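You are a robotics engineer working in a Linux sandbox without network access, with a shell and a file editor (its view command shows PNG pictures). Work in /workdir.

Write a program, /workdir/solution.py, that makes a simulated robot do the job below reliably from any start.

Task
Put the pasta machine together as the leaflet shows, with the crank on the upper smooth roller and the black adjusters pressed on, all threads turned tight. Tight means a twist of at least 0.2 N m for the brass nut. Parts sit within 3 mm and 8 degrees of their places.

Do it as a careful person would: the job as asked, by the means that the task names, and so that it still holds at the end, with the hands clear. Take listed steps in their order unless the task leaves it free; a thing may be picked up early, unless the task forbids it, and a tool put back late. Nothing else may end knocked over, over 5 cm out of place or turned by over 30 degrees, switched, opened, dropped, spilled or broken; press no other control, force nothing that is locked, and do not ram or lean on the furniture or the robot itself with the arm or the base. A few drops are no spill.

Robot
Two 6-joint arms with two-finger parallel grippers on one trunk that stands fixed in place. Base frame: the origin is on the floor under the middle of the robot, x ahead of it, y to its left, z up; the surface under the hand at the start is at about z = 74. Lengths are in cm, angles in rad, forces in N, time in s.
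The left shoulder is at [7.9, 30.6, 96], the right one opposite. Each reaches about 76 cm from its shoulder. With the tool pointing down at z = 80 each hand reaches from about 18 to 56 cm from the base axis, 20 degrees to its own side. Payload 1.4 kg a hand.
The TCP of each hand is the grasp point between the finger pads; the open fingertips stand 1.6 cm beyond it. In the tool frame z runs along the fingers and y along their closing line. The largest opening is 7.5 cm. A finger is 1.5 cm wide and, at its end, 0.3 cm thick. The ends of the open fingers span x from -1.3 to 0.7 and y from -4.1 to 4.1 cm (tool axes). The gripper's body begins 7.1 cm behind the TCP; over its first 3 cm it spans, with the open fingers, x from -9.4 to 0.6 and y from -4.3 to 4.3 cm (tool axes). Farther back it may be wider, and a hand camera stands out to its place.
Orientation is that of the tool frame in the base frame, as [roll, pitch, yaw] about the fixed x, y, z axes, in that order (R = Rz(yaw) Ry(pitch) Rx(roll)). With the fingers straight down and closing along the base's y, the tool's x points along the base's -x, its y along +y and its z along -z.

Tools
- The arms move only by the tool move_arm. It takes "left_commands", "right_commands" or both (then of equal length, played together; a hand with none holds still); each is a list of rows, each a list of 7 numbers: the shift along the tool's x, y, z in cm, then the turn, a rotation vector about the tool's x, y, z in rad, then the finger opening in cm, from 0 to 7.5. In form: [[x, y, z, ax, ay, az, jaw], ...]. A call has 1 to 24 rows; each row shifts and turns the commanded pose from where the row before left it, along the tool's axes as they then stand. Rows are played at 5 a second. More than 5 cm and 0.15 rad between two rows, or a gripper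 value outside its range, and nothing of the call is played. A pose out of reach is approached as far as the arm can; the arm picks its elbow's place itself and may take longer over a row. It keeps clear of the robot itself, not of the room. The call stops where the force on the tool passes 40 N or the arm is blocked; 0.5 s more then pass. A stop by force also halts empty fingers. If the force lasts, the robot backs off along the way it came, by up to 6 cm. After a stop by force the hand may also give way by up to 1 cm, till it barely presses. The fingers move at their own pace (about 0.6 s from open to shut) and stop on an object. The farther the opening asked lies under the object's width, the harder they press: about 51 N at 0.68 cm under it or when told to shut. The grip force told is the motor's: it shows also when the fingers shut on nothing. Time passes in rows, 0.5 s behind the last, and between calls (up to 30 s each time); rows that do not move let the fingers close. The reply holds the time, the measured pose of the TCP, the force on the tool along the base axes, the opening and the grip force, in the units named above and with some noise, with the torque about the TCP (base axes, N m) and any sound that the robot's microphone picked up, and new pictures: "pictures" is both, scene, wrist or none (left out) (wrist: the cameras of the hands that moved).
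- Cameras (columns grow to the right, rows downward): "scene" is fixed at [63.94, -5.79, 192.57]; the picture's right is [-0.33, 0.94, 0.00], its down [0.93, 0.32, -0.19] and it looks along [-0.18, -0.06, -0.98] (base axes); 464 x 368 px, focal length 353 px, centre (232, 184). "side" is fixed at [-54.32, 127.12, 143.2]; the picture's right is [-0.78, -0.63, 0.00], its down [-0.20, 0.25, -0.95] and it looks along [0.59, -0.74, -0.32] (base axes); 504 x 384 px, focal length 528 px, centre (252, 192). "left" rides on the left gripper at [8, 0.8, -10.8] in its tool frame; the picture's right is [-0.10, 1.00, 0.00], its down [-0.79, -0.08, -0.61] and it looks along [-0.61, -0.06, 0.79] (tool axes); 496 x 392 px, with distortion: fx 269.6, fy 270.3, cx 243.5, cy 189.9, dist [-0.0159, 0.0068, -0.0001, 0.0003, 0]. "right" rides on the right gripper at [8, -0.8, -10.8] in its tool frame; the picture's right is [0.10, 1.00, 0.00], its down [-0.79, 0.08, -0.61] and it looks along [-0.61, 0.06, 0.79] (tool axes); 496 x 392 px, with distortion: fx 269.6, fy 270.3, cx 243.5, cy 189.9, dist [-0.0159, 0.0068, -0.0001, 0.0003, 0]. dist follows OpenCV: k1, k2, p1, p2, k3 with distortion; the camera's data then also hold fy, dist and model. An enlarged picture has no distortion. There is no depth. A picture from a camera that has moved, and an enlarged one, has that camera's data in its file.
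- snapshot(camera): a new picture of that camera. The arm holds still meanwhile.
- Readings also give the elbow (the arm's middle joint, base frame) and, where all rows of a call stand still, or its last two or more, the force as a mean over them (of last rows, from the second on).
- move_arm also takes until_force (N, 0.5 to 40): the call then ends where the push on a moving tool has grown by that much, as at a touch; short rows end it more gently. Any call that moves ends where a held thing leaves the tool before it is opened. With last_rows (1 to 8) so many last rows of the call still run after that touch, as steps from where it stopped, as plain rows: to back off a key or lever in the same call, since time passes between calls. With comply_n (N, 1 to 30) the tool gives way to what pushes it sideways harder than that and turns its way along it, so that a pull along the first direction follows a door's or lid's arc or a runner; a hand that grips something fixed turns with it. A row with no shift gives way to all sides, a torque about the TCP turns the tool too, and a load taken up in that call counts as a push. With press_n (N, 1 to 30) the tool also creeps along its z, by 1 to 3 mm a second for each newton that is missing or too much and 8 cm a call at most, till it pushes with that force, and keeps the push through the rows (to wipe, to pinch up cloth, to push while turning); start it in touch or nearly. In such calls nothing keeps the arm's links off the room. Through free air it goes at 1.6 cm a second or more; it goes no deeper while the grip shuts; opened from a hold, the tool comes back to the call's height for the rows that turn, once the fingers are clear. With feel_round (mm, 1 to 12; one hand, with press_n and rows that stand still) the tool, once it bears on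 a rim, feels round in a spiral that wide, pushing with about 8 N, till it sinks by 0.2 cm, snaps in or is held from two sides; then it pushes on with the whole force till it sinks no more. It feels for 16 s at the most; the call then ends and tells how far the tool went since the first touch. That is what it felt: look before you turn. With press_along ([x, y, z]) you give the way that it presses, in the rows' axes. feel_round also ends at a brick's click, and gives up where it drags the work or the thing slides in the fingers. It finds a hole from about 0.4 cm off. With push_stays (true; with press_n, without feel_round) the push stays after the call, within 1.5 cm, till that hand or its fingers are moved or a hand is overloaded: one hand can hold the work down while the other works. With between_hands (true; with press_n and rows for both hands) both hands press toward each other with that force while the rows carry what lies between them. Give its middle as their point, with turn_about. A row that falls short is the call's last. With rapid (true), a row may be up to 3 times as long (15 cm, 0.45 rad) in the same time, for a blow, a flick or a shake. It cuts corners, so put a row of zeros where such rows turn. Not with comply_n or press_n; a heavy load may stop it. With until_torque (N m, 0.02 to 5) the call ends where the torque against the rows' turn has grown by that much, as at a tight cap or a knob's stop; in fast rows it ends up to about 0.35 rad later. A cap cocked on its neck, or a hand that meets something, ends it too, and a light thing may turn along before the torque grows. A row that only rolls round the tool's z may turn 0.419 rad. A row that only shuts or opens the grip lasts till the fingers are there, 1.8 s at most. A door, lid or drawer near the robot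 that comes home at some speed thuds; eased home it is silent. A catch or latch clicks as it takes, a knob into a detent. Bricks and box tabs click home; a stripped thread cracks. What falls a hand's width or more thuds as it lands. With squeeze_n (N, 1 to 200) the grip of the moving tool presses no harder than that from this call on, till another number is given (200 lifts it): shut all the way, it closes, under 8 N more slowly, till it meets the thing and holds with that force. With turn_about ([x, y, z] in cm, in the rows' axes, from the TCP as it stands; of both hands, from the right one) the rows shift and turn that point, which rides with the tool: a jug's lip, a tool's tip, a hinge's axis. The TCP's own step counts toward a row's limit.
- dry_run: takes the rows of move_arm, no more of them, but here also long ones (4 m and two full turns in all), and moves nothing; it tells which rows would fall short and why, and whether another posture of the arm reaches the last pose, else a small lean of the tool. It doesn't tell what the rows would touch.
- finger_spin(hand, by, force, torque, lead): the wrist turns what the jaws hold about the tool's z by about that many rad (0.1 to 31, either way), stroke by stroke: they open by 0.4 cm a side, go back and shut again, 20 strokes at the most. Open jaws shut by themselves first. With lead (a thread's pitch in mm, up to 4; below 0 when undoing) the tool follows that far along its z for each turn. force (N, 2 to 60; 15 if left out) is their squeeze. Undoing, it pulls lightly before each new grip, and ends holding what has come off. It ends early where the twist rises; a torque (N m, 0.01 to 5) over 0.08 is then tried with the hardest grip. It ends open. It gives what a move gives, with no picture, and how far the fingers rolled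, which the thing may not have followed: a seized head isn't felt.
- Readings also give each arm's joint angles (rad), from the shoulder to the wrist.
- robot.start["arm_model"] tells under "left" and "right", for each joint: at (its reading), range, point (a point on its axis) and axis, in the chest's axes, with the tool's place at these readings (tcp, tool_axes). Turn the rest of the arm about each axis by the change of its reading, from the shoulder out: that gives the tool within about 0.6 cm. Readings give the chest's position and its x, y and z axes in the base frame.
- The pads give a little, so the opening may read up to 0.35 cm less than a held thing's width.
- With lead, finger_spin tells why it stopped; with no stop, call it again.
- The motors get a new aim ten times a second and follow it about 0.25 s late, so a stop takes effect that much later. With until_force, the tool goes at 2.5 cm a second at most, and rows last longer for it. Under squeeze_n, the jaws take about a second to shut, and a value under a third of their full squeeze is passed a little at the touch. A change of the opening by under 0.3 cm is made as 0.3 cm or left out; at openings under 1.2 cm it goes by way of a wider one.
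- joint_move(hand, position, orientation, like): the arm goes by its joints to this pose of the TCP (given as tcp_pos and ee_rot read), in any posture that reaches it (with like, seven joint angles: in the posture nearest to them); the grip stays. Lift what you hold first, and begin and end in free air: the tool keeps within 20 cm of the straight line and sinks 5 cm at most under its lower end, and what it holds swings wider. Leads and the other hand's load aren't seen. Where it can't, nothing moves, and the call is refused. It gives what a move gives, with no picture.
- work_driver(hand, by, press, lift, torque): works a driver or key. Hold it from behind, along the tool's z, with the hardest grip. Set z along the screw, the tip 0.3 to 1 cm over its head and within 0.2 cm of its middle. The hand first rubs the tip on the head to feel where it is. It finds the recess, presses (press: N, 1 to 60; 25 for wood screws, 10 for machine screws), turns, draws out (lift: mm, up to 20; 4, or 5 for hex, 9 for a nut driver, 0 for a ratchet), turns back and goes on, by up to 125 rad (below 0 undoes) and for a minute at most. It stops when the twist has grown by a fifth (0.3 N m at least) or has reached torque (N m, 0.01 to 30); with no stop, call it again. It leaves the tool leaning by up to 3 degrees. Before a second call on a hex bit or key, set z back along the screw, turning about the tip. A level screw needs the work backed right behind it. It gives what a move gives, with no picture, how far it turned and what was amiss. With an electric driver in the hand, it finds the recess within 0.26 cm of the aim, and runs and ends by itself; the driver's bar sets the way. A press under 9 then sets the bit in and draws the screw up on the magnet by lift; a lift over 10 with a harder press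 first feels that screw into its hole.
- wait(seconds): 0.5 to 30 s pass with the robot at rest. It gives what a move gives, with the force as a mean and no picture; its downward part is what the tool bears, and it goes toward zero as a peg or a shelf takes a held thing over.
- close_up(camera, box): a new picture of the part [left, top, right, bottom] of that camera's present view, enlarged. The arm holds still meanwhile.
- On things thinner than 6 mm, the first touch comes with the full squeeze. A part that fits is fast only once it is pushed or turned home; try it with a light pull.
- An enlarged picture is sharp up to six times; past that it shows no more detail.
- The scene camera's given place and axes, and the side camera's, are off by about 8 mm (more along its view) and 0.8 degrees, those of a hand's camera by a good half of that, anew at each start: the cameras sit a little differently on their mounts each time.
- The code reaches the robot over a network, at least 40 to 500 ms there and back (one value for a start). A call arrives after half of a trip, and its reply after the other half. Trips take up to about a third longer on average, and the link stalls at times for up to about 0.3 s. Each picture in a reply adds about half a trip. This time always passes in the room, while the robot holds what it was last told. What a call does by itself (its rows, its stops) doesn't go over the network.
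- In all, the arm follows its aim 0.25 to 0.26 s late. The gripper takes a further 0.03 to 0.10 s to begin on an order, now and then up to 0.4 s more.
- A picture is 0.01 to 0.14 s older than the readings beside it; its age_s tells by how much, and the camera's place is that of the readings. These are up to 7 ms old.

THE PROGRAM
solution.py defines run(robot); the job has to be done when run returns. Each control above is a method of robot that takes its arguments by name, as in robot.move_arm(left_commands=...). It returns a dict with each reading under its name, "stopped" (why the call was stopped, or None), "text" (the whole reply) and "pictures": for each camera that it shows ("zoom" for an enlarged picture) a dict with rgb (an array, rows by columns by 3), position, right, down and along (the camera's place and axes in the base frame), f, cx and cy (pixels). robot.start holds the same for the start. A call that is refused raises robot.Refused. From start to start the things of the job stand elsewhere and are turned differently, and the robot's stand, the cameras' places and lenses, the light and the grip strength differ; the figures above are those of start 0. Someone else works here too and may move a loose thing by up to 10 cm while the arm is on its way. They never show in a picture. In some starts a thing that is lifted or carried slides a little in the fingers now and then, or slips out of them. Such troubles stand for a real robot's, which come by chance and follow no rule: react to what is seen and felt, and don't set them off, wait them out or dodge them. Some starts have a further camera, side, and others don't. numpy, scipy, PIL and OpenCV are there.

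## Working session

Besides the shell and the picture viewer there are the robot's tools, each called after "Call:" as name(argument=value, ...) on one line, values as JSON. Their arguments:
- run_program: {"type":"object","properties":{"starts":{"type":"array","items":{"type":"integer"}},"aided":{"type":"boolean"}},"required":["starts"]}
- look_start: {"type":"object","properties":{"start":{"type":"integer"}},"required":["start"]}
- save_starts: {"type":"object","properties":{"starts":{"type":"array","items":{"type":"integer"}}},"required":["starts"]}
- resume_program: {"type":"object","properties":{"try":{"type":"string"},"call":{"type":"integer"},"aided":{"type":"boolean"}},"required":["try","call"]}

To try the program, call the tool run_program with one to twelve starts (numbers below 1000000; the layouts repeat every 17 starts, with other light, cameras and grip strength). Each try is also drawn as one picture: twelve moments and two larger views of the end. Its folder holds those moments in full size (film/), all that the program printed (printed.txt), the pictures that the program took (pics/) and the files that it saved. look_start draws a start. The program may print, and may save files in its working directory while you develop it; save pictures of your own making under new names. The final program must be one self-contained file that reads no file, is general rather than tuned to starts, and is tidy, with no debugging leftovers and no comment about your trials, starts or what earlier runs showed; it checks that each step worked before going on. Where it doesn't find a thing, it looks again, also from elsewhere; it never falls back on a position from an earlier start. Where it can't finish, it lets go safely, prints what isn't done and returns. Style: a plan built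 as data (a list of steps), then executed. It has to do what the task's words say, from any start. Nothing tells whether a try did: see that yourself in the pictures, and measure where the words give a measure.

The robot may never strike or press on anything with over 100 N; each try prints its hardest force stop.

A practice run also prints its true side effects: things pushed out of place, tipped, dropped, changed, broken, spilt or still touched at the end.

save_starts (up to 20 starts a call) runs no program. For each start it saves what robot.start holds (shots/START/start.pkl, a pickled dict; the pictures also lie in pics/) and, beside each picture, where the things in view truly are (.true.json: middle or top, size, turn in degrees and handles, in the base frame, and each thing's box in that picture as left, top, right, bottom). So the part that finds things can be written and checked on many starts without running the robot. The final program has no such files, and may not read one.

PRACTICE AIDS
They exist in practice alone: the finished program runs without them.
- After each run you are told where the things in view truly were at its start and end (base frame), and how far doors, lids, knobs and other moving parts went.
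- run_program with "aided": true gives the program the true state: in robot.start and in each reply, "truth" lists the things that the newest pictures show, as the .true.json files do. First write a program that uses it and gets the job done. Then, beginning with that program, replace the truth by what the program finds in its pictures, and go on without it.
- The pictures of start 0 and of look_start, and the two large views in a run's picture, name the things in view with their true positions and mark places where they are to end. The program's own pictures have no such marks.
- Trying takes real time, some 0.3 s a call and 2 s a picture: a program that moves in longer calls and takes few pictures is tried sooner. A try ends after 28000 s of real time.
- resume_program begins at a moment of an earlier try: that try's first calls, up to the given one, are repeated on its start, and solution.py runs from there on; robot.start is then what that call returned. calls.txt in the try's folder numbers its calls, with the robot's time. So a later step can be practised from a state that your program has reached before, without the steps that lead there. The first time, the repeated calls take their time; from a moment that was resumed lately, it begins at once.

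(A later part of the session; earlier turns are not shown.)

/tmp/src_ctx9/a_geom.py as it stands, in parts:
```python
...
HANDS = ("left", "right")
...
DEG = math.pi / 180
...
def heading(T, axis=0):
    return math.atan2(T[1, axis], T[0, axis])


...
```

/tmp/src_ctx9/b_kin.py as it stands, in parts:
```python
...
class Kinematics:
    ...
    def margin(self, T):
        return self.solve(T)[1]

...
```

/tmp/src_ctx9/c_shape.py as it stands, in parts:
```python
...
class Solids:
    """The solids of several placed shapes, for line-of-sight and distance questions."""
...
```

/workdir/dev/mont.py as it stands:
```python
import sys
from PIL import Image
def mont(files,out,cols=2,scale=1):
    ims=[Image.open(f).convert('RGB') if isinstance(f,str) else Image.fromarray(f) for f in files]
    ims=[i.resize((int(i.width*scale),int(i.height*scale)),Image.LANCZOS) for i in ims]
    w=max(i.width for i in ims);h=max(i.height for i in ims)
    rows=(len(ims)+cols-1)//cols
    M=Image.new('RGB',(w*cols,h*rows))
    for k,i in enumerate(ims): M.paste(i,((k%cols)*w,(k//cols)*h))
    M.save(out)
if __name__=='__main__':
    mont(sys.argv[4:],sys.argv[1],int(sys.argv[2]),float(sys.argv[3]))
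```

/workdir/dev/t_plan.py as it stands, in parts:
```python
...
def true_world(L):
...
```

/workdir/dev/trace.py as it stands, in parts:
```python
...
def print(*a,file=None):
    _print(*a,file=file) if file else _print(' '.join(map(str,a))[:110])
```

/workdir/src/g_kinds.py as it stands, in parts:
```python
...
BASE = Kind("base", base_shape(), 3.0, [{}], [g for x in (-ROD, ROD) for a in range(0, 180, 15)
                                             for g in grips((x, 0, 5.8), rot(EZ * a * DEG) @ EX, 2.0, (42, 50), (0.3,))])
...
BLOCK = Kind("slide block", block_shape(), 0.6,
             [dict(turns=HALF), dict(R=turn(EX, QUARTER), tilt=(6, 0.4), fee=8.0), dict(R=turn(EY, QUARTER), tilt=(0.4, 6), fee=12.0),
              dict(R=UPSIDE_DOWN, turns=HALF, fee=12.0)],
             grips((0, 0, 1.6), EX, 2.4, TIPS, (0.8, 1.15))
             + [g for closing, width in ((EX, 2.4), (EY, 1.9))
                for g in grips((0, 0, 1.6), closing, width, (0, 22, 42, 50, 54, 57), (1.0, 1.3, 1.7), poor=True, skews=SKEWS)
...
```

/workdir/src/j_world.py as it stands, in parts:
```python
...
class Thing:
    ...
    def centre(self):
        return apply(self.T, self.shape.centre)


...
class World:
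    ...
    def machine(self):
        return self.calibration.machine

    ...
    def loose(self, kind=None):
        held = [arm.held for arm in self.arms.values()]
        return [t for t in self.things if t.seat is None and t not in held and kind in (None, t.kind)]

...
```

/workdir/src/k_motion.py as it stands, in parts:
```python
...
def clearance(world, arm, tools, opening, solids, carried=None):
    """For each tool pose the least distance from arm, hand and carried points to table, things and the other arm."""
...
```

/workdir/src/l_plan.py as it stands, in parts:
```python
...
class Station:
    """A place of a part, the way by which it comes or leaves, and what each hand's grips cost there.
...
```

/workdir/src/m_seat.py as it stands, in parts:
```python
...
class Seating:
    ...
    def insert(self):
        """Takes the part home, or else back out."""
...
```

```bash
cd /workdir; cat src/l_plan.py; cat dev/t_plan.py
```

```text
# ---------------------------------------------------------------- choosing hands, grips and places to regrip

STAND_OFF, RELEASE = 4.5, 0.6


class Station:
    """A place of a part, the way by which it comes or leaves, and what each hand's grips cost there.

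    With a holder, the only grip is the one that this arm has on the part."""

    def __init__(self, world, thing, T, way=(0, 0, 2.5), final=False, watched=False, most_lean=math.pi, holder=None, fee=0.0):
        kind = thing.kind
        self.world, self.thing, self.way, self.final, self.watched, self.fee = world, thing, np.array(way, float), final, watched, fee
        self.grips = [Grip(inv(holder.grasp), holder.width, holder.gripped.slack, 0.0, holder.gripped.poor, None)] if holder else kind.grips
        self.poses = T @ kind.twins[::max(1, len(kind.twins) // 36)]
        self.tools = self.poses[:, None] @ np.array([g.T for g in self.grips])
        flat = self.tools.reshape(-1, 4, 4)
        lean = np.arccos(np.clip(-flat[:, :3, 2] @ unit(way), -1, 1))
        self.openings = np.array([g.width + (RELEASE if final else g.slack) for g in self.grips])
        openings = np.tile(self.openings, len(self.poses))
        self.costs = np.full((2, len(flat)), np.inf)
        for h, arm in enumerate(world.arms.values()):
            chosen, margin = np.flatnonzero((flat[:, 2, 2] < 0.1) & (lean < most_lean) & (holder in (None, arm))), np.inf
            chosen = chosen[arm.lowest(flat[chosen], openings[chosen]) > world.level + 0.05]
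            if watched:
                chosen = chosen[world.shows_machine(arm, flat[chosen] + pose(way) - np.eye(4))]
            for stage in (np.eye(4), shift(z=-STAND_OFF), None):
                tools = flat[chosen] + pose(way) - np.eye(4) if stage is None else flat[chosen] @ stage
                q, here, _ = arm.kin.solve(tools)
                margin = np.minimum(margin, here)
                good = margin > 0.02
                chosen, margin, q = chosen[good], margin[good], q[good]
            stretch = np.maximum(0, 1.15 - q[:, 2]) ** 2 * (40 if final else 10)
            self.costs[h, chosen] = 0.35 / (margin + 0.02) + 0.6 * (q[:, 4] - QUARTER) ** 2 + 0.6 * lean[chosen] ** 2 + stretch
        self.costs = self.costs.reshape(2, *self.tools.shape[:2]) + [np.inf if final and g.poor else 0 for g in self.grips]
        self.checked = np.zeros(self.costs.shape, bool)

    @property
    def best(self):
        """The cost of each hand and grip, with the part in its handiest turn."""
        return self.costs.min(1).ravel()

    def check(self, solids, entries):
        """Adds the price of tight room, or rules out what would touch something, for (hand, twin, grip) entries."""
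        for h, opening in {(h, self.openings[g]) for h, _, g in entries}:
            t, g = np.array([(t, g) for hand, t, g in entries if hand == h and self.openings[g] == opening]).T
            tools, arm = self.tools[t, g], self.world.arms[HANDS[h]]
            room = clearance(self.world, arm, tools, opening, solids)
            free = np.flatnonzero(room > 0.03)
            for share in (0.25, 0.6, 1.0) * bool(len(free)):
                backed, lifted = tools[free] @ shift(z=-share * STAND_OFF), tools[free] + pose(share * self.way) - np.eye(4)
                room[free] = np.minimum.reduce([room[free], clearance(self.world, arm, backed, opening, solids),
                                                clearance(self.world, arm, lifted, opening - RELEASE, solids)])
            self.costs[h, t, g] += np.where(room > 0.03, 0.6 / (np.maximum(room, 0) + 0.1), np.inf)
            self.checked[h, t, g] = True

    def confirm(self, solids, column):
        """Checks one hand and grip; tells whether its cost stands."""
        h, g = divmod(column, len(self.grips))
        t = self.costs[h, :, g].argmin()
        if self.checked[h, t, g]:
            above = lambda T: moved(T, self.way)
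            if self.watched and not self.world.sees_machine(self.world.arms[HANDS[h]], above(self.tools[t, g]), self.thing.shape,
                                                            above(self.poses[t]), self.grips[g].width):
                self.costs[h, t, g] = np.inf
            return bool(np.isfinite(self.costs[h, t, g]))
        open_ones = np.argwhere(np.isfinite(self.costs) & ~self.checked)
        order = np.argsort(self.costs[tuple(open_ones.T)] - 100 * ((open_ones[:, 0] == h) & (open_ones[:, 2] == g)))
        self.check(solids, open_ones[order[:40]].tolist())
        return False

    def is_open(self, solids):
        """Whether any grip works here."""
        while np.isfinite(self.best.min()):
            if self.confirm(solids, self.best.argmin()):
                return True
        return False

    def choice(self, column):
        """The arm, the part's pose and the grip."""
        h, g = divmod(column, len(self.grips))
        return self.world.arms[HANDS[h]], self.poses[self.costs[h, :, g].argmin()], self.grips[g]


class Floor:
    """For each point of the table, how far it is from all that stands there and from the table's edge."""

    CELL, ORIGIN, SIZE = 0.5, np.array([10.0, -70.0]), (160, 280)

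    def __init__(self, world, placed, reserved=()):
        free = cv2.fillConvexPoly(np.zeros(self.SIZE, np.uint8), self.cells(world.outline)[:, ::-1], 1)
        for points in [apply(T, hull) for shape, T in placed for hull in shape.hulls] + list(reserved):
            cv2.fillConvexPoly(free, cv2.convexHull(self.cells(points)[:, ::-1]), 0)
        self.free = ndimage.distance_transform_edt(free) * self.CELL

    def cells(self, points):
        return np.round((points[..., :2] - self.ORIGIN) / self.CELL).astype(np.int32)

    def room(self, points):
        cells = np.clip(self.cells(points), 0, np.array(self.SIZE) - 1)
        return self.free[cells[..., 0], cells[..., 1]]


def free_spots(world, thing, spared=(), **options):
    """Stations on free patches of the table, in each way of resting and in many headings."""
    floor = Floor(world, world.placed([thing]), spared)
    grid = np.array([(x, y, 0) for x in np.arange(23, 60, 1.5) for y in np.arange(-48, 48.1, 1.5)])
    areas = np.digitize(grid[:, 1], (-25, -10, 0, 10, 25)) + 6 * (grid[:, 0] > 42)
    reach = np.min([np.linalg.norm(grid[:, :2] - arm.kin.root[:2], axis=1) for arm in world.arms.values()], 0)
    brink = 0.12 * np.maximum(0, 9 + 0.6 * thing.shape.radius - world.inland(grid)) ** 2
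    spots = []
    usual = [rest for k, rest in enumerate(thing.kind.rests) if not (k and rest.fee)]
    for rest in usual if thing.kind.rest_of(thing.T) in usual else thing.kind.rests:
        for yaw in np.arange(max(1, round(rest.turns / DEG / 30))) * 30 * DEG:
            T = turn(EZ, yaw) @ rest.down
            T = moved(T, (*-apply(T, thing.shape.centre)[:2], world.level))
            room = floor.room(grid[:, None] + apply(T, thing.shape.outline)).min(1)
            fees = np.where(room > 1.6, 4 / np.minimum(room + 1e-3, 6) + 0.03 * np.abs(reach - 38) + brink, np.inf)
            for area in range(12):
                k = np.where(areas == area, fees, np.inf).argmin()
                if areas[k] == area and np.isfinite(fees[k]):
                    spots.append(Station(world, thing, moved(T, grid[k]), fee=fees[k] + rest.fee, **options))
    return spots


def cheapest_chain(start, spots, goals, solids, hop=5.0):
    """Hops (from, column, to) that take a part from the start to a goal, by way of spots on the table if need be."""
    prices = np.tile([g.cost for g in start.grips], 2)
    stations = spots + goals
    table = np.array([s.best for s in stations])
    fees = np.array([s.fee for s in stations]) + hop
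    for _ in range(400):
        leave, trail, best = (start.best + prices)[None], [], (np.inf, None)
        for _ in range(4 if spots else 1):
            origin, cheapest = leave.argmin(0), leave.min(0)
            arrive = table + cheapest + fees[:, None]
            trail.append((origin, arrive.argmin(1)))
            total = arrive.min(1)
            k = len(spots) + total[len(spots):].argmin()
            if total[k] < best[0]:
                best = (total[k], k, len(trail))
            leave = total[:len(spots), None] + table[:len(spots)] + prices
        if best[1] is None:
            return None
        chain, k = [], best[1]
        for depth in reversed(range(best[2])):
            column = trail[depth][1][k]
            before = trail[depth][0][column]
            chain.insert(0, (stations[before] if depth else start, column, stations[k]))
            k = before
        sure = [s.confirm(solids, column) for a, column, b in chain for s in (a, b)]
        if all(sure):
            return chain
        for _, _, s in chain:
            table[stations.index(s)] = s.best
    return None


def plan_move(world, thing, goals, spared=()):
    """The hops for a loose thing; goals of None stands for any free spot."""
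    solids = world.obstacles([thing])
    start = Station(world, thing, thing.T)
    if not start.is_open(solids):
        return None
    if goals is None:
        return cheapest_chain(start, [], free_spots(world, thing, world.reserved() + list(spared)), solids)
    return cheapest_chain(start, [], goals, solids) or cheapest_chain(start, free_spots(world, thing), goals, solids)


def handiest(stations, solids):
    """The part's pose at the cheapest open one of these stations, or None."""
    while stations:
        station = min(stations, key=lambda s: s.best.min() + s.fee)
        if not np.isfinite(station.best.min()):
            break
        if station.confirm(solids, station.best.argmin()):
            return station.choice(station.best.argmin())[1]
    return None


def blocker_of(world, thing):
    """A part that keeps the hands from this one, or None."""
    near = sorted((t for t in world.loose() if t is not thing and t.kind.grips and t.shifts < 3), key=lambda t: np.linalg.norm(t.centre - thing.centre))
    is_open = lambda t, gone: Station(world, t, t.T).is_open(world.obstacles([t, *gone]))
    for count in (1, 2, 3):
        for group in itertools.combinations(near[:5], count):
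            if is_open(thing, group):
                return next((t for t in group if is_open(t, ())), None)
    return None
from lib import *
import os
import lib; lib.trace=lambda *a: None
cv2.setNumThreads(1)
class Fake:
    def __init__(s): s.start=start(0)
found=pickle.load(open('data/found.pkl','rb'))
EDGE=[-69,-50,-57,-51,-53,-64,-53,-64,-54,-55,-53.5,-64,-49.5,-58,-58.5,-55,-55]
def true_world(L):
    w=World(Fake()); K={k.name:k for k in KIT}; e=EDGE[L]; w.outline=np.array([(24,e),(24,e+121),(85,e+121),(85,e)],np.float32)
    for a in w.arms.values(): a.read=a.kin.solve(parking_poses(a)[0])[0][0]
    add=lambda k,T: w.things.append(Thing(Sighting(k,T,spread(.1,1),1)))
    for t in truth(L):
        n=t['name']
        if 'base' in n: w.calibration.machine=true_pose(t); w.has_machine=True
        elif 'crank' in n: add(CRANK,pz(*t['centre'],t['yaw'])@shift(-4,-2.75,0)@turn(EX,QUARTER))
        elif 'nut' not in n:
            T=true_pose(t)
            if 'bar' in n: T=pz(*t['centre'],t['yaw'])@shift(z=-1.1)
            add(K[n],T)
    for n,T,_ in found[L+17]:
        if 'rack' in n or n in('adjuster','brass nut'): add(K[n],moved(T,(0,0,74-apply(T,K[n].shape.corners)[:,2].min())))
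    return w
def sim(L):
    w=true_world(L); t0=time.time(); out=['%d'%L]; hand={}
    def pick_(world,arm,thing,T,grip):
        hand['t']=thing; out.append('%s%s%.0f%s'%(thing.kind.name.split()[-1][:2],arm.hand[0].upper(),math.degrees(math.acos(-(T@grip.T)[2,2])),'p'*grip.poor)); return True
    def put_(world,arm,T): hand['t'].T=T; out[-1]+='~'
    lib.pick=pick_; lib.put_down=put_; lib.use=lambda w,a:a; lib.look_over_table=lambda w:None
    def slide(w): w.calibration.machine=w.berth; out.append('berth%s'%w.berth[:2,3].round().tolist()); w.berth=None
    lib.slide_base=slide; lib.learn_arms=lambda *a:None
    try:
        bring_base_near(w); gather(w); out.append('|')
        for s in SEATS[:int(os.environ.get("N",99))]:
            try: arm,T=fetch(w,s); hand['t'].seat=inv(w.machine)@T; out[-1]=out[-1][2:] if not out[-2].endswith('~') else out[-1]
            except Trouble as e:
                out.append('FAIL(%s %s)'%(e,[t.centre[:2].round().astype(int).tolist() for t in w.loose(s.kind)]))
                if w.loose(s.kind): w.loose(s.kind)[0].seat=s.T
    except Trouble as e: out.append('FAIL(%s)'%e)
    print(' '.join(out),'%.0fs'%(time.time()-t0),flush=True)
if __name__=='__main__':
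    for L in sys.argv[1:]: sim(int(L))
```

```bash
cd /workdir; cat src/g_kinds.py src/n_job.py
```

```text
# ---------------------------------------------------------------- kinds of things: how they rest and how they are gripped

class Rest:
    """One way of lying on the table, and how far a thing may depart from it when it lies on a rack.

    fee is the price of putting a thing down like this."""

    def __init__(self, shape, R=np.eye(4), turns=2 * math.pi, lift=0.0, slack=0.08, tilt=(0.4, 0.4), fee=0.0):
        self.down = shift(z=-apply(R, shape.corners)[:, 2].min()) @ R
        self.T, self.turns, self.slack, self.tilt, self.fee = moved(self.down, (0, 0, lift)), turns, slack, tilt, fee

    def spread(self, T, sideways, yaw=10.0):
        return spread((sideways, sideways, self.slack), (*self.tilt, yaw), T @ inv(self.T))


class Grip:
    """A tool pose in a part's frame, for fingers that open by slack. A poor grip serves only to bring the part to a handier place."""

    def __init__(self, T, width, slack, cost, poor, settled):
        self.T, self.width, self.slack, self.cost, self.poor, self.settled = T, width, slack, cost, poor, settled


def grips(point, closing, width, pitches, backs, approach=-EZ, cost=0.0, poor=False, skews=(0,), slack=1.3):
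    """Grips that close on a point: tipped about the closing line, held back along the fingers, skewed about the approach."""
    found = []
    for across, pitch, back, askew in itertools.product((closing, -closing), pitches, backs, skews):
        square = pose(point, np.array([np.cross(across, approach), across, approach]).T)
        reach = turn(EY, -pitch * DEG) @ shift(z=-back)
        price = cost + 3 * poor + 2 * (back - backs[0]) + abs(askew) / 10
        found.append(Grip(square @ turn(EZ, askew * DEG) @ reach, width, 0.8 if poor else slack, price, poor, square @ reach))
    return found


class Kind:
    def __init__(self, name, shape, girth, rests, grips=(), axis=EZ, order=1, weight=0.2, sure=0.65):
        self.name, self.shape, self.girth, self.grips, self.weight, self.sure = name, shape, girth, grips, weight, sure
        self.rests = [Rest(shape, **rest) for rest in rests]
        self.twins = np.array([turn(axis, k * 2 * math.pi / order) for k in range(order)])

    def rest_of(self, T):
        return max(self.rests, key=lambda rest: (rest.T @ self.twins)[:, 2, :3].dot(T[2, :3]).max())

    def twin_nearest(self, T, reference):
        """Of the poses in which the thing looks the same, the one most like the reference."""
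        poses = T @ self.twins
        return poses[np.einsum("nij,ij->n", poses[:, :3, :3], reference[:3, :3]).argmax()]


HALF, QUARTER, ROUND = math.pi, math.pi / 2, 72
SKEWS = (-32, -22, -11, 0, 11, 22, 32)
TIPS = (-56, -50, -42, -33, -22, -11, 0, 11, 22, 33, 42, 50, 56)
RIGHTING = [sign * a for a in (38, 45, 52, 70, 90, 110, 128, 135, 142, 160, 180) for sign in (1, -1)]
UPSIDE_DOWN = turn(EY, HALF)

ROD = 8.3
BASE = Kind("base", base_shape(), 3.0, [{}], [g for x in (-ROD, ROD) for a in range(0, 180, 15)
                                             for g in grips((x, 0, 5.8), rot(EZ * a * DEG) @ EX, 2.0, (42, 50), (0.3,))])
FRAME = Kind("side frame", frame_shape(), 1.0,
             [dict(turns=HALF, lift=0.7, slack=0.3, tilt=(0.7, 1.5), fee=20.0), dict(R=turn(EY, QUARTER), tilt=(3, 3), slack=0.3, fee=12.0)],
             grips((0, 0, 7.8), EX, 1.4, TIPS, (0.0, 0.8), slack=3.6) + grips((0, 0, 7.8), EX, 1.4, TIPS, (0.0, 0.8), cost=3)
             + grips((0, 0, 6.5), EY, 5.7, RIGHTING[:10], (1.1, 1.45), poor=True), order=2, weight=3.9)
RIBBED, SMOOTH = (Kind(name + " roller", roller_shape(name == "ribbed"), 1.0, [dict(lift=0.8, slack=0.7, tilt=(0.1, 2))],
                       grips((0, 0, 0), EY, 2.6, TIPS[2:-2], (0.4, 0.8))
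                       + [g for x in (-6, -3, 0, 3, 6) for g in grips((x, 0, 0), EY, 2.6, (-42, -20, 0, 20, 42), (0.7, 1.3), cost=abs(x) / 2, poor=True)],
                       EX, ROUND, weight, sure=0.55) for name, weight in (("ribbed", 3.0), ("smooth", 4.2)))
BLOCK = Kind("slide block", block_shape(), 0.6,
             [dict(turns=HALF), dict(R=turn(EX, QUARTER), tilt=(6, 0.4), fee=8.0), dict(R=turn(EY, QUARTER), tilt=(0.4, 6), fee=12.0),
              dict(R=UPSIDE_DOWN, turns=HALF, fee=12.0)],
             grips((0, 0, 1.6), EX, 2.4, TIPS, (0.8, 1.15))
             + [g for closing, width in ((EX, 2.4), (EY, 1.9))
                for g in grips((0, 0, 1.6), closing, width, (0, 22, 42, 50, 54, 57), (1.0, 1.3, 1.7), poor=True, skews=SKEWS)
                + grips((0, 0, 1.25), closing, width, RIGHTING, (1.0, 1.45), poor=True)], order=2, weight=0.05)
BAR = Kind("top bar", bar_shape(), 0.6,
           [dict(lift=0.6, slack=0.7, tilt=(8, 3)), dict(R=turn(EY, QUARTER), fee=12.0), dict(R=turn(EY, -QUARTER), fee=12.0),
            dict(R=UPSIDE_DOWN @ turn(EX, 5.7 * DEG), tilt=(1, 3), fee=12.0), dict(R=turn(EX, QUARTER), fee=30.0)],
           grips((0, 0, 0.7), EX, 1.6, TIPS, (0.9, 1.2)) + grips((0, -2, 0.7), EX, 1.6, TIPS, (0.9, 1.2), cost=1)
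           + grips((0, 1.6, 0.7), EX, 1.6, TIPS, (0.9, 1.2), cost=1)
           + [g for a in range(-45, 46, 15) for g in grips((0, 3.5, 1.8), rot(EZ * a * DEG) @ EY, 0.6, TIPS, (1.2,), cost=abs(a) / 20, poor=True)]
           + grips((0, 3.5, 1.7), EY, 0.6, RIGHTING[:6], (1.4,), poor=True) + grips((0, 2, 0.6), EX, 1.6, RIGHTING, (1.0, 1.4), poor=True)
           + [g for side in (1, -1) for g in grips((0, 0, 0.6), EZ, 1.2, TIPS[2:-2], (1.1,), approach=side * EX, poor=True)],
           weight=1.0)
NUT = Kind("brass nut", nut_shape(), 0.7, [dict(turns=0), dict(R=turn(EY, QUARTER), fee=8.0), dict(R=UPSIDE_DOWN, turns=0, fee=12.0)],
           grips((0, 0, 1.35), EX, 2.44, TIPS, (0.8, 1.15)) + grips((0, 0, 1.2), EX, 2.44, RIGHTING, (1.0, 1.45), poor=True), order=ROUND)
GUARD = Kind("gear guard", guard_shape(), 1.2, [{}] + [dict(R=turn(axis, side * QUARTER), fee=12.0) for axis in (EY, EX) for side in (1, -1)],
             grips((-0.85, 0, 10.0), EX, 0.94, TIPS, (0.9, 1.2)) + grips((-0.85, 0, 10.0), EY, 5.0, TIPS, (0.9, 1.2), cost=0.5)
             + grips((-0.85, 0, 9.9), EY, 5.0, RIGHTING[:10], (1.45,), poor=True)
             + grips((-0.85, 0, 10.0), EX, 0.94, RIGHTING[6:10], (0.9,), poor=True), weight=1.0)
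ADJUSTER = Kind("adjuster", adjuster_shape(), 0.6, [dict(R=turn(EY, QUARTER), tilt=(0.4, 6)), dict(turns=0), dict(R=UPSIDE_DOWN, turns=0, fee=12.0)],
                grips((0, 0, 2.7), EX, 2.3, (0, *range(-135, -29, 15), *range(30, 136, 15)), (0.3, 0.8, 1.1))
                + grips((0, 0, 2.5), EX, 2.3, RIGHTING[12:], (1.0, 1.4), poor=True), order=ROUND, weight=0.1)
CRANK = Kind("crank", crank_shape(), 0.7, [dict(R=turn(EX, side * QUARTER)) for side in (1, -1)],
             [g for side in (1, -1) for g in grips((5.6, 0, -5.5), EZ, 2.0, TIPS[2:-2], (0.8, 1.0), approach=-side * EY)], weight=0.8, sure=0.6)
ROLLER_RACK = Kind("roller rack", roller_rack_shape(), 2.5, [dict(turns=HALF)])
FRAME_RACK = Kind("frame rack", frame_rack_shape(), 1.0, [dict(turns=HALF)])
BAR_RACK = Kind("bar rack", bar_rack_shape(), 0.5, [dict(turns=HALF)])
KIT = {GUARD: 1, FRAME: 2, RIBBED: 2, SMOOTH: 2, BAR: 2, CRANK: 1, BLOCK: 4, NUT: 2, ADJUSTER: 2, ROLLER_RACK: 1, FRAME_RACK: 1, BAR_RACK: 1}
# ---------------------------------------------------------------- getting the table ready

def look_over_table(world):
    """Surveys the table, and again with the arms parked otherwise while parts are missing."""
    unseen = clear_the_view(world, False)
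    world.survey()
    for _ in range(2):
        if world.unfound() and unseen.any():
            unseen &= clear_the_view(world, unseen)
            world.survey()


def learn_arms(world, looks=6):
    for arm in world.arms.values():
        calibrate(world, arm, looks)


def swept_by(world, T):
    """The patch of table over which the base slides to this pose."""
    plate = BASE.shape.hulls[0]
    return np.vstack([apply(between(world.machine, T, s), plate) for s in (0, 0.5, 1)])


def in_the_way(world, T, things):
    patch = cv2.convexHull(swept_by(world, T)[:, :2].astype(np.float32))
    depth = lambda t: max(cv2.pointPolygonTest(patch, p[:2].tolist(), True) for p in apply(t.T, t.shape.outline))
    return [t for t in things if depth(t) > -1.6]


def rod_reach(world, T):
    """How far the farther rod is from the shoulder on its side."""
    rods = apply(T, [(-ROD, 0, 0), (ROD, 0, 0)])[:, :2]
    return max(np.linalg.norm(rods - arm.kin.root[:2], axis=1).min() for arm in world.arms.values())


def choose_berth(world):
    """A place for the base where a hand can stand straight over each rod, with little in the way."""
    racks, parts = [t for t in world.loose() if not t.kind.grips], [t for t in world.loose() if t.kind.grips]
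    floor = Floor(world, [(t.shape, t.T) for t in racks])
    facing = math.copysign(QUARTER, heading(world.machine))
    places = [pose((x, y, world.level), rot(EZ * (facing + a * DEG))) for x in range(37, 47, 2) for y in np.arange(-9, 10, 1.5) for a in (-12, -6, 0, 6, 12)]

    def price(T):
        room = floor.room(apply(T, BASE.shape.outline)).min()
        return (20 * len(in_the_way(world, T, racks)) + len(in_the_way(world, T, parts)) + 6 / (room + 0.1)
                + 0.6 * max(0, rod_reach(world, T) - 41) + 0.4 * max(0, 14 - world.inland(T[:3, 3])[0]) + 0.05 * abs(wrap(heading(T) - facing)) / DEG)

    return min((T for T in places if rod_reach(world, T) < 44.5), key=price)


def slide_base(world):
    """Takes the base by its two rods and slides it to its berth."""
    base = Thing(Sighting(BASE, world.machine, None, 1.0))
    ends = [Station(world, base, T, way=(0, 0, 0.1)) for T in (world.machine, world.berth)]
    obstacles = [world.obstacles(), Solids([(BASE.shape, world.berth)])]
    holds = {}
    for h, arm in enumerate(world.arms.values()):
        own = np.array([apply(world.machine, g.T[:3, 3])[1] * arm.kin.side < world.machine[1, 3] * arm.kin.side for g in BASE.grips])
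        for end, solids in zip(ends, obstacles):
            end.check(solids, [(h, 0, g) for g in np.flatnonzero(own & np.isfinite(end.costs[h, 0]))])
        costs = np.where(own, ends[0].costs[h, 0] + ends[1].costs[h, 0], np.inf)
        if not np.isfinite(costs.min()):
            raise Trouble(f"the {arm.hand} hand cannot get at the base")
        holds[arm] = BASE.grips[costs.argmin()].T
    for arm, hold in holds.items():
        travel(world, arm, world.machine @ hold @ shift(z=-STAND_OFF), 3.5, rest=2)
        look_at_machine(world, arm)
        arm.reach(world.machine @ hold, 0.3, tries=2)
    for arm in holds:
        close_fingers(arm, 0.8)
        if arm.width < 0.3:
            raise Trouble(f"the {arm.hand} hand missed its rod")
    rods = {arm: apply(inv(arm.tool), apply(world.machine @ hold, (0, 0, 0))) for arm, hold in holds.items()}
    holds = {arm: inv(world.machine) @ arm.tool for arm in holds}
    now, pull = world.machine, dict.fromkeys(holds, 0.0)
    for _ in range(4):
        count = math.ceil(gap(now, world.berth)[0] / 0.7 + 12 * gap(now, world.berth)[1]) + 2
        rows = {}
        for arm, hold in holds.items():
            path = arm.kin.solve(np.array([between(now, world.berth, (k + 1) / count) @ hold for k in range(count)]))[0]
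            pull[arm] += 2.5
            way = (world.berth @ hold - now @ hold)[:3, 3]
            rows[arm] = arm.rows(arm.aims(path, pull[arm] * way / max(1.0, np.linalg.norm(way)))[0])
        play_together(rows)
        now = pose_from_pair([apply(hold, rods[arm]) for arm, hold in holds.items()], [apply(arm.tool, rods[arm]) for arm in holds], world.level)
        trace("slide", now[:3, 3], heading(now) / DEG, [arm.reply[arm.hand + "_wrist_force"] for arm in holds])
        if gap(now, world.berth)[0] < 0.8 and gap(now, world.berth)[1] < 3 * DEG:
            break
    world.calibration.machine = now
    world.calibration.loosen(0.6, 2)
    for arm in holds:
        arm.relax()
    for arm in holds:
        let_go(world, arm, 3.5)
    world.berth = None


def pose_from_pair(own, found, level):
    """The pose on the table that takes two points of a body to where they were found."""
    angle = lambda pair: math.atan2(*(pair[1] - pair[0])[1::-1])
    R = rot(EZ * (angle(found) - angle(own)))
    return pose((*(np.mean(found, 0) - R @ np.mean(own, 0))[:2], level), R)


def bring_base_near(world):
    for _ in range(3):
        if rod_reach(world, world.machine) < 45:
            return
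        world.berth = choose_berth(world)
        trace("berth", world.berth[:3, 3], heading(world.berth) / DEG)
        for thing in in_the_way(world, world.berth, [t for t in world.loose() if t.kind.grips]):
            set_aside(world, thing)
        checkpoint(world, "cleared")
        slide_base(world)
        look_over_table(world)
        learn_arms(world, 2)
    raise Trouble("the base does not come within reach")


def gather(world):
    """Fetches forward the parts that the growing machine would cut off from the hands."""
    for thing in [t for t in world.loose() if t.kind.grips and t.kind is not FRAME and t.score > 0.6]:
        last = max(k for k, seat in enumerate(SEATS) if seat.kind is thing.kind)
        gone = {seat.kind for seat in SEATS[:last]} - {thing.kind}
        built = [(seat.kind.shape, world.machine @ seat.T) for seat in SEATS[:last]]
        is_open = lambda more: Station(world, thing, thing.T).is_open(world.obstacles([thing] + [t for t in world.loose() if t.kind in gone], more))
        if not is_open(built) and is_open([]):
            set_aside(world, thing)
```

```bash
cd /workdir; cat src/m_handle.py src/o_run.py
```

```text
# ---------------------------------------------------------------- picking up and putting down

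def look_at_held(world, arm, grasps=None, freedom=1.0, view=None):
    """Finds how the held thing sits in the fingers, searching more widely if it has slid."""
    view = view or world.close_up(arm, apply(arm.tool @ arm.grasp, arm.held.shape.corners), 1.5)
    poses, fits = [arm.tool @ grasp for grasp in grasps or [arm.grasp]], []
    for scale in (freedom, 3.0):
        cov = spread(scale * np.array([0.25, 0.1, 0.25]), scale * np.array([2.0, 4.0, 2.0]), arm.tool)
        fits.append(world.sight_held(arm, view, poses, cov, arm.tool[:3, 3]))
        if fits[0].support > 0.62:
            break
    best = fits[-1] if fits[-1].support > fits[0].support + 0.06 else fits[0]
    if best.support > 0.35:
        arm.hold = inv(view.T) @ best.T
    return best.support


def close_fingers(arm, width):
    jaws = [width + 0.25, width - 0.2, 0.0, 0.0] if width > 1.2 else [0.0, 0.0]
    arm.jaw = 0.0
    arm.play([[0, 0, 0, 0, 0, 0, min(jaw, WIDEST)] for jaw in jaws])


def pick(world, arm, thing, T, grip):
    """Takes a loose thing; gives False, with the hand still empty, if it lies so differently that another grip is due."""
    kind, planned = thing.kind, T @ grip.T
    travel(world, arm, planned @ shift(z=-STAND_OFF), grip.width + grip.slack, rest=2)
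    if not world.sight_thing(arm, thing):
        world.forget(thing)
        world.refuted.append((kind, thing.sighted_at))
        raise Trouble(f"the {kind.name} is not where it was")
    T = kind.twin_nearest(thing.T, T)
    tool = T @ grip.T
    distance, angle = gap(tool, planned)
    room = clearance(world, arm, tool, grip.width + grip.slack, world.obstacles([thing]))[0]
    trace("pick", arm.hand, kind.name, "off %.2f %.1f room %.2f margin %.2f" % (distance, angle / DEG, room, arm.kin.margin(tool)[0]))
    if distance > 1.5 or angle > 12 * DEG or arm.kin.margin(tool)[0] < 0 or room < -0.1:
        return False
    arm.reach(tool @ shift(z=-2.2), 0.25)
    arm.reach(tool, 0.2, tries=2)
    slip = inv(arm.tool) @ tool
    slip = pose(slip[:3, 3] * (1, 0, 1), rot(rotvec(slip) * EY))
    close_fingers(arm, grip.width)
    if arm.width < max(0.25, 0.6 * grip.width - 0.2) or arm.width > grip.width + 1.0:
        let_go(world, arm, grip.width + grip.slack + 0.5)
        raise Trouble(f"the fingers missed the {kind.name}")
    grasps = [slip @ inv(grip.settled), slip @ inv(grip.T)]
    arm.held, arm.hold, arm.load, arm.gripped = thing, inv(arm.mount) @ grasps[0], kind.weight, grip
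    arm.glide(moved(arm.tool, (0, 0, 2.8)), 0.9, rest=2)
    check_hold(world, arm)
    if look_at_held(world, arm, grasps[:1 + grip.poor]) < 0.4:
        trace("POOR VIEW OF HELD")
    return True


class Slipped(Trouble):
    """A part has left the fingers."""


def lose(world, arm):
    """Notes that the held thing has fallen; gives its name."""
    thing, arm.held, arm.load = arm.held, None, 0.0
    trace("LOST", thing.kind.name, apply(arm.tool @ arm.grasp, thing.shape.centre))
    world.forget(thing)
    world.fallen.add(thing.kind)
    return thing.kind.name


def check_hold(world, arm):
    if arm.held and arm.width < 0.25:
        raise Slipped(f"the {lose(world, arm)} slipped out of the fingers")


def let_go(world, arm, opening):
    """Takes the strain off the arm, opens the fingers and draws them straight back."""
    arm.relax()
    arm.held, arm.load = None, 0.0
    arm.grip(opening)
    arm.glide(arm.tool @ shift(z=-STAND_OFF), 1.2, free=False)


def put_down(world, arm, T):
    """Stands the held thing on the table, at T or a twin of it."""
    thing = arm.held
    tools = T @ thing.kind.twins @ inv(arm.grasp)
    room = np.minimum(arm.kin.margin(tools), 0.3) - 0.1 * np.arccos(-tools[:, 2, 2].clip(-1, 1))
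    tool = thing.kind.twin_nearest(T, T) @ inv(arm.grasp) if arm.kin.margin(T @ inv(arm.grasp))[0] > 0.02 else tools[room.argmax()]
    travel(world, arm, moved(tool, (0, 0, 2.5)))
    check_hold(world, arm)
    look_at_held(world, arm, freedom=0.5)
    tool = thing.kind.twin_nearest(T, tool @ arm.grasp) @ inv(arm.grasp)
    arm.glide(moved(tool, (0, 0, 0.5)), 1.0)
    arm.load = 0.0
    arm.glide(moved(tool, (0, 0, -0.45)), 0.35, free=False, rest=2)
    landed = arm.tool @ arm.grasp
    trace("put", thing.kind.name, landed[:3, 3] - T[:3, 3])
    thing.T, thing.cov = moved(landed, (0, 0, world.level - apply(landed, thing.shape.corners)[:, 2].min())), spread((0.2, 0.2, 0.1), 2)
    thing.fell, thing.score = False, 1.0
    let_go(world, arm, arm.width + max(1.0, arm.gripped.slack))


def put_away(world, arm):
    """Stands the held thing on any free spot, or else back where it was taken from."""
    for spared in (world.reserved(), ()):
        T = handiest(free_spots(world, arm.held, spared, holder=arm), world.obstacles())
        if T is not None:
            break
    put_down(world, use(world, arm), arm.held.T if T is None else T)


def use(world, arm):
    """Gets the other arm out of the way."""
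    park(world, arm.partner)
    return arm


def set_aside(world, thing, spared=()):
    """Moves a loose part to a free spot within easy reach, after any that are in the way."""
    thing.shifts += 1
    for _ in range(6):
        chain = plan_move(world, thing, None, spared)
        if chain is None:
            make_room(world, [thing])
            continue
        start, column, spot = chain[0]
        arm, T, grip = start.choice(column)
        if pick(world, use(world, arm), thing, T, grip):
            return put_down(world, arm, spot.choice(column)[1])
    raise Trouble(f"no grip works for the {thing.kind.name}")


def make_room(world, things):
    """Takes away a part that keeps the hands from one of these."""
    for thing in things:
        blocker = blocker_of(world, thing)
        if blocker:
            return set_aside(world, blocker, [thing.centre + [(x, y, 0) for x in (-16, 8) for y in (-12, 12)]])
    raise Trouble(f"no hand can get at the {things[0].kind.name}")
# ---------------------------------------------------------------- the plan

class Step:
    def __init__(self, goal, action, seat=None):
        self.goal, self.action, self.seat = goal, action, seat

    def take(self, world):
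        self.action(world, *([self.seat] if self.seat else []))


def make_plan():
    fastenings = {NUT: ("tighten", tighten), ADJUSTER: ("press home", press_home), CRANK: ("settle", settle_crank)}
    plan = [Step("find the parts", look_over_table),
            Step("learn the errors of the arms", learn_arms),
            Step("bring the base within reach", bring_base_near),
            Step("gather the far parts", gather)]
    for seat in SEATS:
        plan.append(Step(f"fit {seat.name}", install, seat))
        if seat.kind in fastenings:
            verb, action = fastenings[seat.kind]
            plan.append(Step(f"{verb} {seat.name}", action, seat))
    return plan + [Step("draw the hands back", draw_back)]


def draw_back(world):
    for arm in world.arms.values():
        park(world, arm)


def get_clear(world):
    """Takes the strain off the arms, and empty fingers away from whatever they touch."""
    reply = world.robot.wait(seconds=0.5)
    for arm in world.arms.values():
        arm.note(reply)
        if arm.held and arm.width < 0.25:
            lose(world, arm)
        room = clearance(world, arm, arm.tool, arm.width, world.obstacles())[0]
        if not arm.held and room < 0.5:
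            let_go(world, arm, max(arm.jaw, arm.width + RELEASE))
        elif arm.adrift and room < 2:
            arm.glide(moved(arm.tool, (0, 0, 3)), 0.9, free=False)


def give_up(world, left):
    """Puts down what the hands hold, draws them back and says what is not done."""
    try:
        get_clear(world)
        for arm in world.arms.values():
            if arm.held:
                put_away(world, arm)
        draw_back(world)
    except Exception as trouble:
        print(f"while letting go: {trouble}")
    print("not done: " + "; ".join(step.goal for step in left))


def recover(world, setbacks):
    """Gets ready for another try: at first with a held part still in hand, later from fresh looks at table and machine."""
    get_clear(world)
    holders = [arm for arm in world.arms.values() if arm.held]
    if not holders or setbacks > 1:
        for arm in holders:
            put_away(world, arm)
        look_over_table(world)
    if setbacks > 1:
        for hand in HANDS:
            world.calibration.unsettle(hand)
        learn_arms(world, 2)


MOST_SETBACKS = 8


def run(robot):
    world, plan = World(robot), make_plan()
    carry_out(world, plan, set())


def carry_out(world, plan, done):
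    setbacks, upset = dict.fromkeys(plan, 0), False
    while left := [step for step in plan if step not in done or step.seat not in (None, *world.filled)]:
        step = left[0]
        done -= set(left)
        if setbacks[step] == MOST_SETBACKS:
            return give_up(world, left)
        try:
            if upset:
                recover(world, setbacks[step])
                upset = False
                continue
            trace("STEP", step.goal)
            step.take(world)
            done.add(step)
            checkpoint(world, [plan.index(s) for s in done])
        except Exception as trouble:
            print(f"{step.goal}: {trouble}")
            trace("TROUBLE", trouble, "" if isinstance(trouble, Trouble) else traceback.format_exc())
            setbacks[step] += 1
            upset = True
    print("the pasta machine is put together")
```

```bash
cd /workdir; ls shots | head -50 | tr '\n' ' '; ls shots/14 shots/14/pics; cd dev; cat lib.py | head -40; N=0 python3 t_plan.py 14
```

```text
0 1 10 1001 11 12 13 14 15 16 17 18 2 3 34 35 4 5 52 54 57 6 7 8 9 shots/14:
pics
start.pkl

shots/14/pics:
000_left.json
000_left.png
000_left.true.json
000_right.json
000_right.png
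000_right.true.json
000_scene.json
000_scene.png
000_scene.true.json
000_side.json
000_side.png
000_side.true.json
import glob,pickle,json,sys,os
for _f in sorted(glob.glob(os.environ.get('SRC','/workdir/src')+'/*.py')):
    exec(compile(open(_f).read(),_f,'exec'),globals())
np.set_printoptions(precision=3,suppress=True,linewidth=170)
from mont import mont
from PIL import Image
def start(s): return pickle.load(open(f'/workdir/shots/{s}/start.pkl','rb'))
def truth(s):
    T={}
    for f in glob.glob(f'/workdir/shots/{s%17}/pics/*.true.json'):
        for t in json.load(open(f))['things']: T[(t['name'],tuple(t['centre']))]=t
    return [T[k] for k in sorted(T)]
def loadpic(f):
    d=json.load(open(f[:-4]+'.json')); d['rgb']=np.array(Image.open(f).convert('RGB')); return d
def overlay(v,bodies,scale=2,crop=None,gain=1.0):
    im=cv2.resize(np.clip(v.rgb*float(gain),0,255).astype(np.uint8),None,fx=scale,fy=scale,interpolation=cv2.INTER_CUBIC)
    bl=Solids((b.shape,b.T) for b in bodies)
    for b in bodies:
        if not b.matched: continue
        e=v.visible(b.shape,b.T,bl,most=3000)
        for p in (v.project(apply(b.T,e[:,:3]))+.5)*scale-.5:
            cv2.circle(im,(int(p[0]*8),int(p[1]*8)),8,(0,255,255),-1,cv2.LINE_AA,3)
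    return im
def rectify(v,T,xr,yr,ppc=40,gain=1.0,grid=1):
    """plane z=0 of T; x to the right, y up"""
    xs=np.arange(xr[0],xr[1],1/ppc); ys=np.arange(yr[1],yr[0],-1/ppc)
    P=np.stack([*np.meshgrid(xs,ys),np.zeros((len(ys),len(xs)))],-1)
    im=cv2.remap(np.clip(v.rgb*float(gain),0,255).astype(np.uint8),v.project(apply(T,P)).astype(np.float32),None,cv2.INTER_CUBIC)
    o=im.copy()
    for x in np.arange(math.ceil(xr[0]),xr[1],grid):
        u=int(round((x-xr[0])*ppc)); cv2.line(o,(u,0),(u,im.shape[0]),(0,255,255),1); cv2.putText(im,'%g'%x,(u+2,12),0,.4,(255,255,0))
    for y in np.arange(math.ceil(yr[0]),yr[1],grid):
        u=int(round((yr[1]-y)*ppc)); cv2.line(o,(0,u),(im.shape[1],u),(0,255,255),1); cv2.putText(im,'%g'%y,(2,u-2),0,.4,(255,255,0))
    return cv2.addWeighted(im,.75,o,.25,0)
def save(im,f='/tmp/a.png'): Image.fromarray(im).save(f)
import inspect
from scipy.spatial import cKDTree
pz=lambda x,y,z,a: pose((x,y,z),rot(EZ*a*DEG))
def coarse(v,bodies,reach=130,blur=5,rolls=(-4,-2,0,2,4),depths=(-1.5,0,1.5),top=5,sd=(1,3)):
    T0=v.T; c=[]; bl=Solids((b.shape,b.T) for b in bodies)
14 crR22~ berth[39.0, 2.0] | 4s
```

View /workdir/shots/14/pics/000_scene.png

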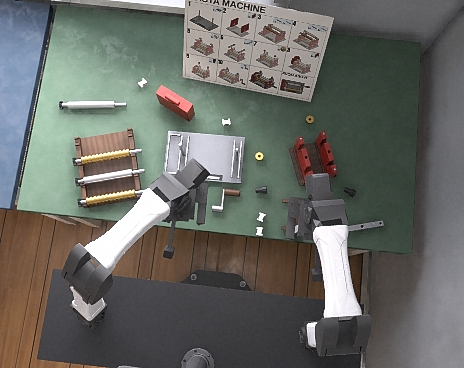

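```bash
cd /workdir/dev; cat > /tmp/t14.py <<'E'
import sys; sys.path.insert(0,'/workdir/dev')
from t_plan import *
w=true_world(14)
for t in w.things: print(t.kind.name,t.centre.round(1),round(heading(t.T)/DEG))
print(w.machine[:3,3],heading(w.machine)/DEG)
b=[t for t in w.loose(BLOCK) if t.centre[0]>70]
for t in b:
    s=Station(w,t,t.T)
    idx=np.argwhere(np.isfinite(s.costs))
    print(t.centre,len(idx))
    for h,tw,g in idx:
        tool=s.tools[tw,g]; arm=w.arms[HANDS[h]]
        print(h,tool[:3,3],tool[:3,2],tool[:3,1],'margin',arm.kin.margin(tool))
        for o in w.loose():
            if o is t: continue
            r=clearance(w,arm,tool,s.openings[g],Solids([(o.shape,o.T)]))[0]
            if r<0.5: print('    ',o.kind.name,o.centre.round(1),round(r,2))
        print('    base',clearance(w,arm,tool,s.openings[g],Solids([(BASE.shape,w.machine)])))
E
python3 /tmp/t14.py
```

```text
crank [42.4 -2.1 75. ] -90
gear guard [70.5 17.  79.4] -26
ribbed roller [39.5 32.2 76.6] -74
ribbed roller [51.9 35.9 76.6] -74
side frame [ 56.3 -24.2  79.9] -69
side frame [ 58.8 -30.7  79.9] -69
slide block [ 34.2 -13.1  75. ] -180
slide block [ 38.5 -13.2  75. ] 165
slide block [67.3  0.7 75. ] 104
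slide block [77.4 28.9 75. ] 139
smooth roller [45.7 34.1 76.6] -74
smooth roller [68.4 43.5 75.3] -83
top bar [ 38.4 -26.6  76.1] -136
top bar [ 39.2 -44.   75.1] -164
brass nut [ 71.4 -25.6  75. ] 0
brass nut [ 57.7 -11.   75. ] 0
adjuster [ 49.9 -39.7  75.1] -112
adjuster [ 47.2 -12.7  75.1] -82
roller rack [48.7 35.1 75.5] 107
frame rack [ 58.2 -28.2  74.8] 111
bar rack [ 41.  -24.8  74.6] 94
[55.431  4.5   74.   ] -89.0
[77.4   28.9   74.955] 4
0 [76.323 29.071 76.308] [ 0.828 -0.131 -0.545] [0.156 0.988 0.   ] margin [0.1]
     crank [42.4 -2.1 75. ] 0.06
     gear guard [70.5 17.  79.4] 0.06
     ribbed roller [39.5 32.2 76.6] 0.06
     ribbed roller [51.9 35.9 76.6] 0.06
     side frame [ 56.3 -24.2  79.9] 0.06
     side frame [ 58.8 -30.7  79.9] 0.06
     slide block [ 34.2 -13.1  75. ] 0.06
     slide block [ 38.5 -13.2  75. ] 0.06
     slide block [67.3  0.7 75. ] 0.06
     smooth roller [45.7 34.1 76.6] 0.06
     smooth roller [68.4 43.5 75.3] 0.06
     top bar [ 38.4 -26.6  76.1] 0.06
     top bar [ 39.2 -44.   75.1] 0.06
     brass nut [ 71.4 -25.6  75. ] 0.06
     brass nut [ 57.7 -11.   75. ] 0.06
     adjuster [ 49.9 -39.7  75.1] 0.06
     adjuster [ 47.2 -12.7  75.1] 0.06
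     roller rack [48.7 35.1 75.5] -0.44
     frame rack [ 58.2 -28.2  74.8] 0.06
     bar rack [ 41.  -24.8  74.6] 0.06
    base [0.056]
0 [75.992 29.123 76.526] [ 0.828 -0.131 -0.545] [0.156 0.988 0.   ] margin [0.17]
     crank [42.4 -2.1 75. ] 0.27
     gear guard [70.5 17.  79.4] 0.27
     ribbed roller [39.5 32.2 76.6] 0.27
     ribbed roller [51.9 35.9 76.6] 0.27
     side frame [ 56.3 -24.2  79.9] 0.27
     side frame [ 58.8 -30.7  79.9] 0.27
     slide block [ 34.2 -13.1  75. ] 0.27
     slide block [ 38.5 -13.2  75. ] 0.27
     slide block [67.3  0.7 75. ] 0.27
     smooth roller [45.7 34.1 76.6] 0.27
     smooth roller [68.4 43.5 75.3] 0.27
     top bar [ 38.4 -26.6  76.1] 0.27
     top bar [ 39.2 -44.   75.1] 0.27
     brass nut [ 71.4 -25.6  75. ] 0.27
     brass nut [ 57.7 -11.   75. ] 0.27
     adjuster [ 49.9 -39.7  75.1] 0.27
     adjuster [ 47.2 -12.7  75.1] 0.27
     roller rack [48.7 35.1 75.5] -0.45
     frame rack [ 58.2 -28.2  74.8] 0.27
     bar rack [ 41.  -24.8  74.6] 0.27
    base [0.274]
0 [76.323 29.071 76.308] [ 0.828 -0.131 -0.545] [0.156 0.988 0.   ] margin [0.1]
     crank [42.4 -2.1 75. ] 0.06
     gear guard [70.5 17.  79.4] 0.06
     ribbed roller [39.5 32.2 76.6] 0.06
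     ribbed roller [51.9 35.9 76.6] 0.06
     side frame [ 56.3 -24.2  79.9] 0.06
     side frame [ 58.8 -30.7  79.9] 0.06
     slide block [ 34.2 -13.1  75. ] 0.06
     slide block [ 38.5 -13.2  75. ] 0.06
     slide block [67.3  0.7 75. ] 0.06
     smooth roller [45.7 34.1 76.6] 0.06
     smooth roller [68.4 43.5 75.3] 0.06
     top bar [ 38.4 -26.6  76.1] 0.06
     top bar [ 39.2 -44.   75.1] 0.06
     brass nut [ 71.4 -25.6  75. ] 0.06
     brass nut [ 57.7 -11.   75. ] 0.06
     adjuster [ 49.9 -39.7  75.1] 0.06
     adjuster [ 47.2 -12.7  75.1] 0.06
     roller rack [48.7 35.1 75.5] -0.44
     frame rack [ 58.2 -28.2  74.8] 0.06
     bar rack [ 41.  -24.8  74.6] 0.06
    base [0.056]
0 [75.992 29.123 76.526] [ 0.828 -0.131 -0.545] [0.156 0.988 0.   ] margin [0.17]
     crank [42.4 -2.1 75. ] 0.27
     gear guard [70.5 17.  79.4] 0.27
     ribbed roller [39.5 32.2 76.6] 0.27
     ribbed roller [51.9 35.9 76.6] 0.27
     side frame [ 56.3 -24.2  79.9] 0.27
     side frame [ 58.8 -30.7  79.9] 0.27
     slide block [ 34.2 -13.1  75. ] 0.27
     slide block [ 38.5 -13.2  75. ] 0.27
     slide block [67.3  0.7 75. ] 0.27
     smooth roller [45.7 34.1 76.6] 0.27
     smooth roller [68.4 43.5 75.3] 0.27
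     top bar [ 38.4 -26.6  76.1] 0.27
     top bar [ 39.2 -44.   75.1] 0.27
     brass nut [ 71.4 -25.6  75. ] 0.27
     brass nut [ 57.7 -11.   75. ] 0.27
     adjuster [ 49.9 -39.7  75.1] 0.27
     adjuster [ 47.2 -12.7  75.1] 0.27
     roller rack [48.7 35.1 75.5] -0.45
     frame rack [ 58.2 -28.2  74.8] 0.27
     bar rack [ 41.  -24.8  74.6] 0.27
    base [0.274]
```

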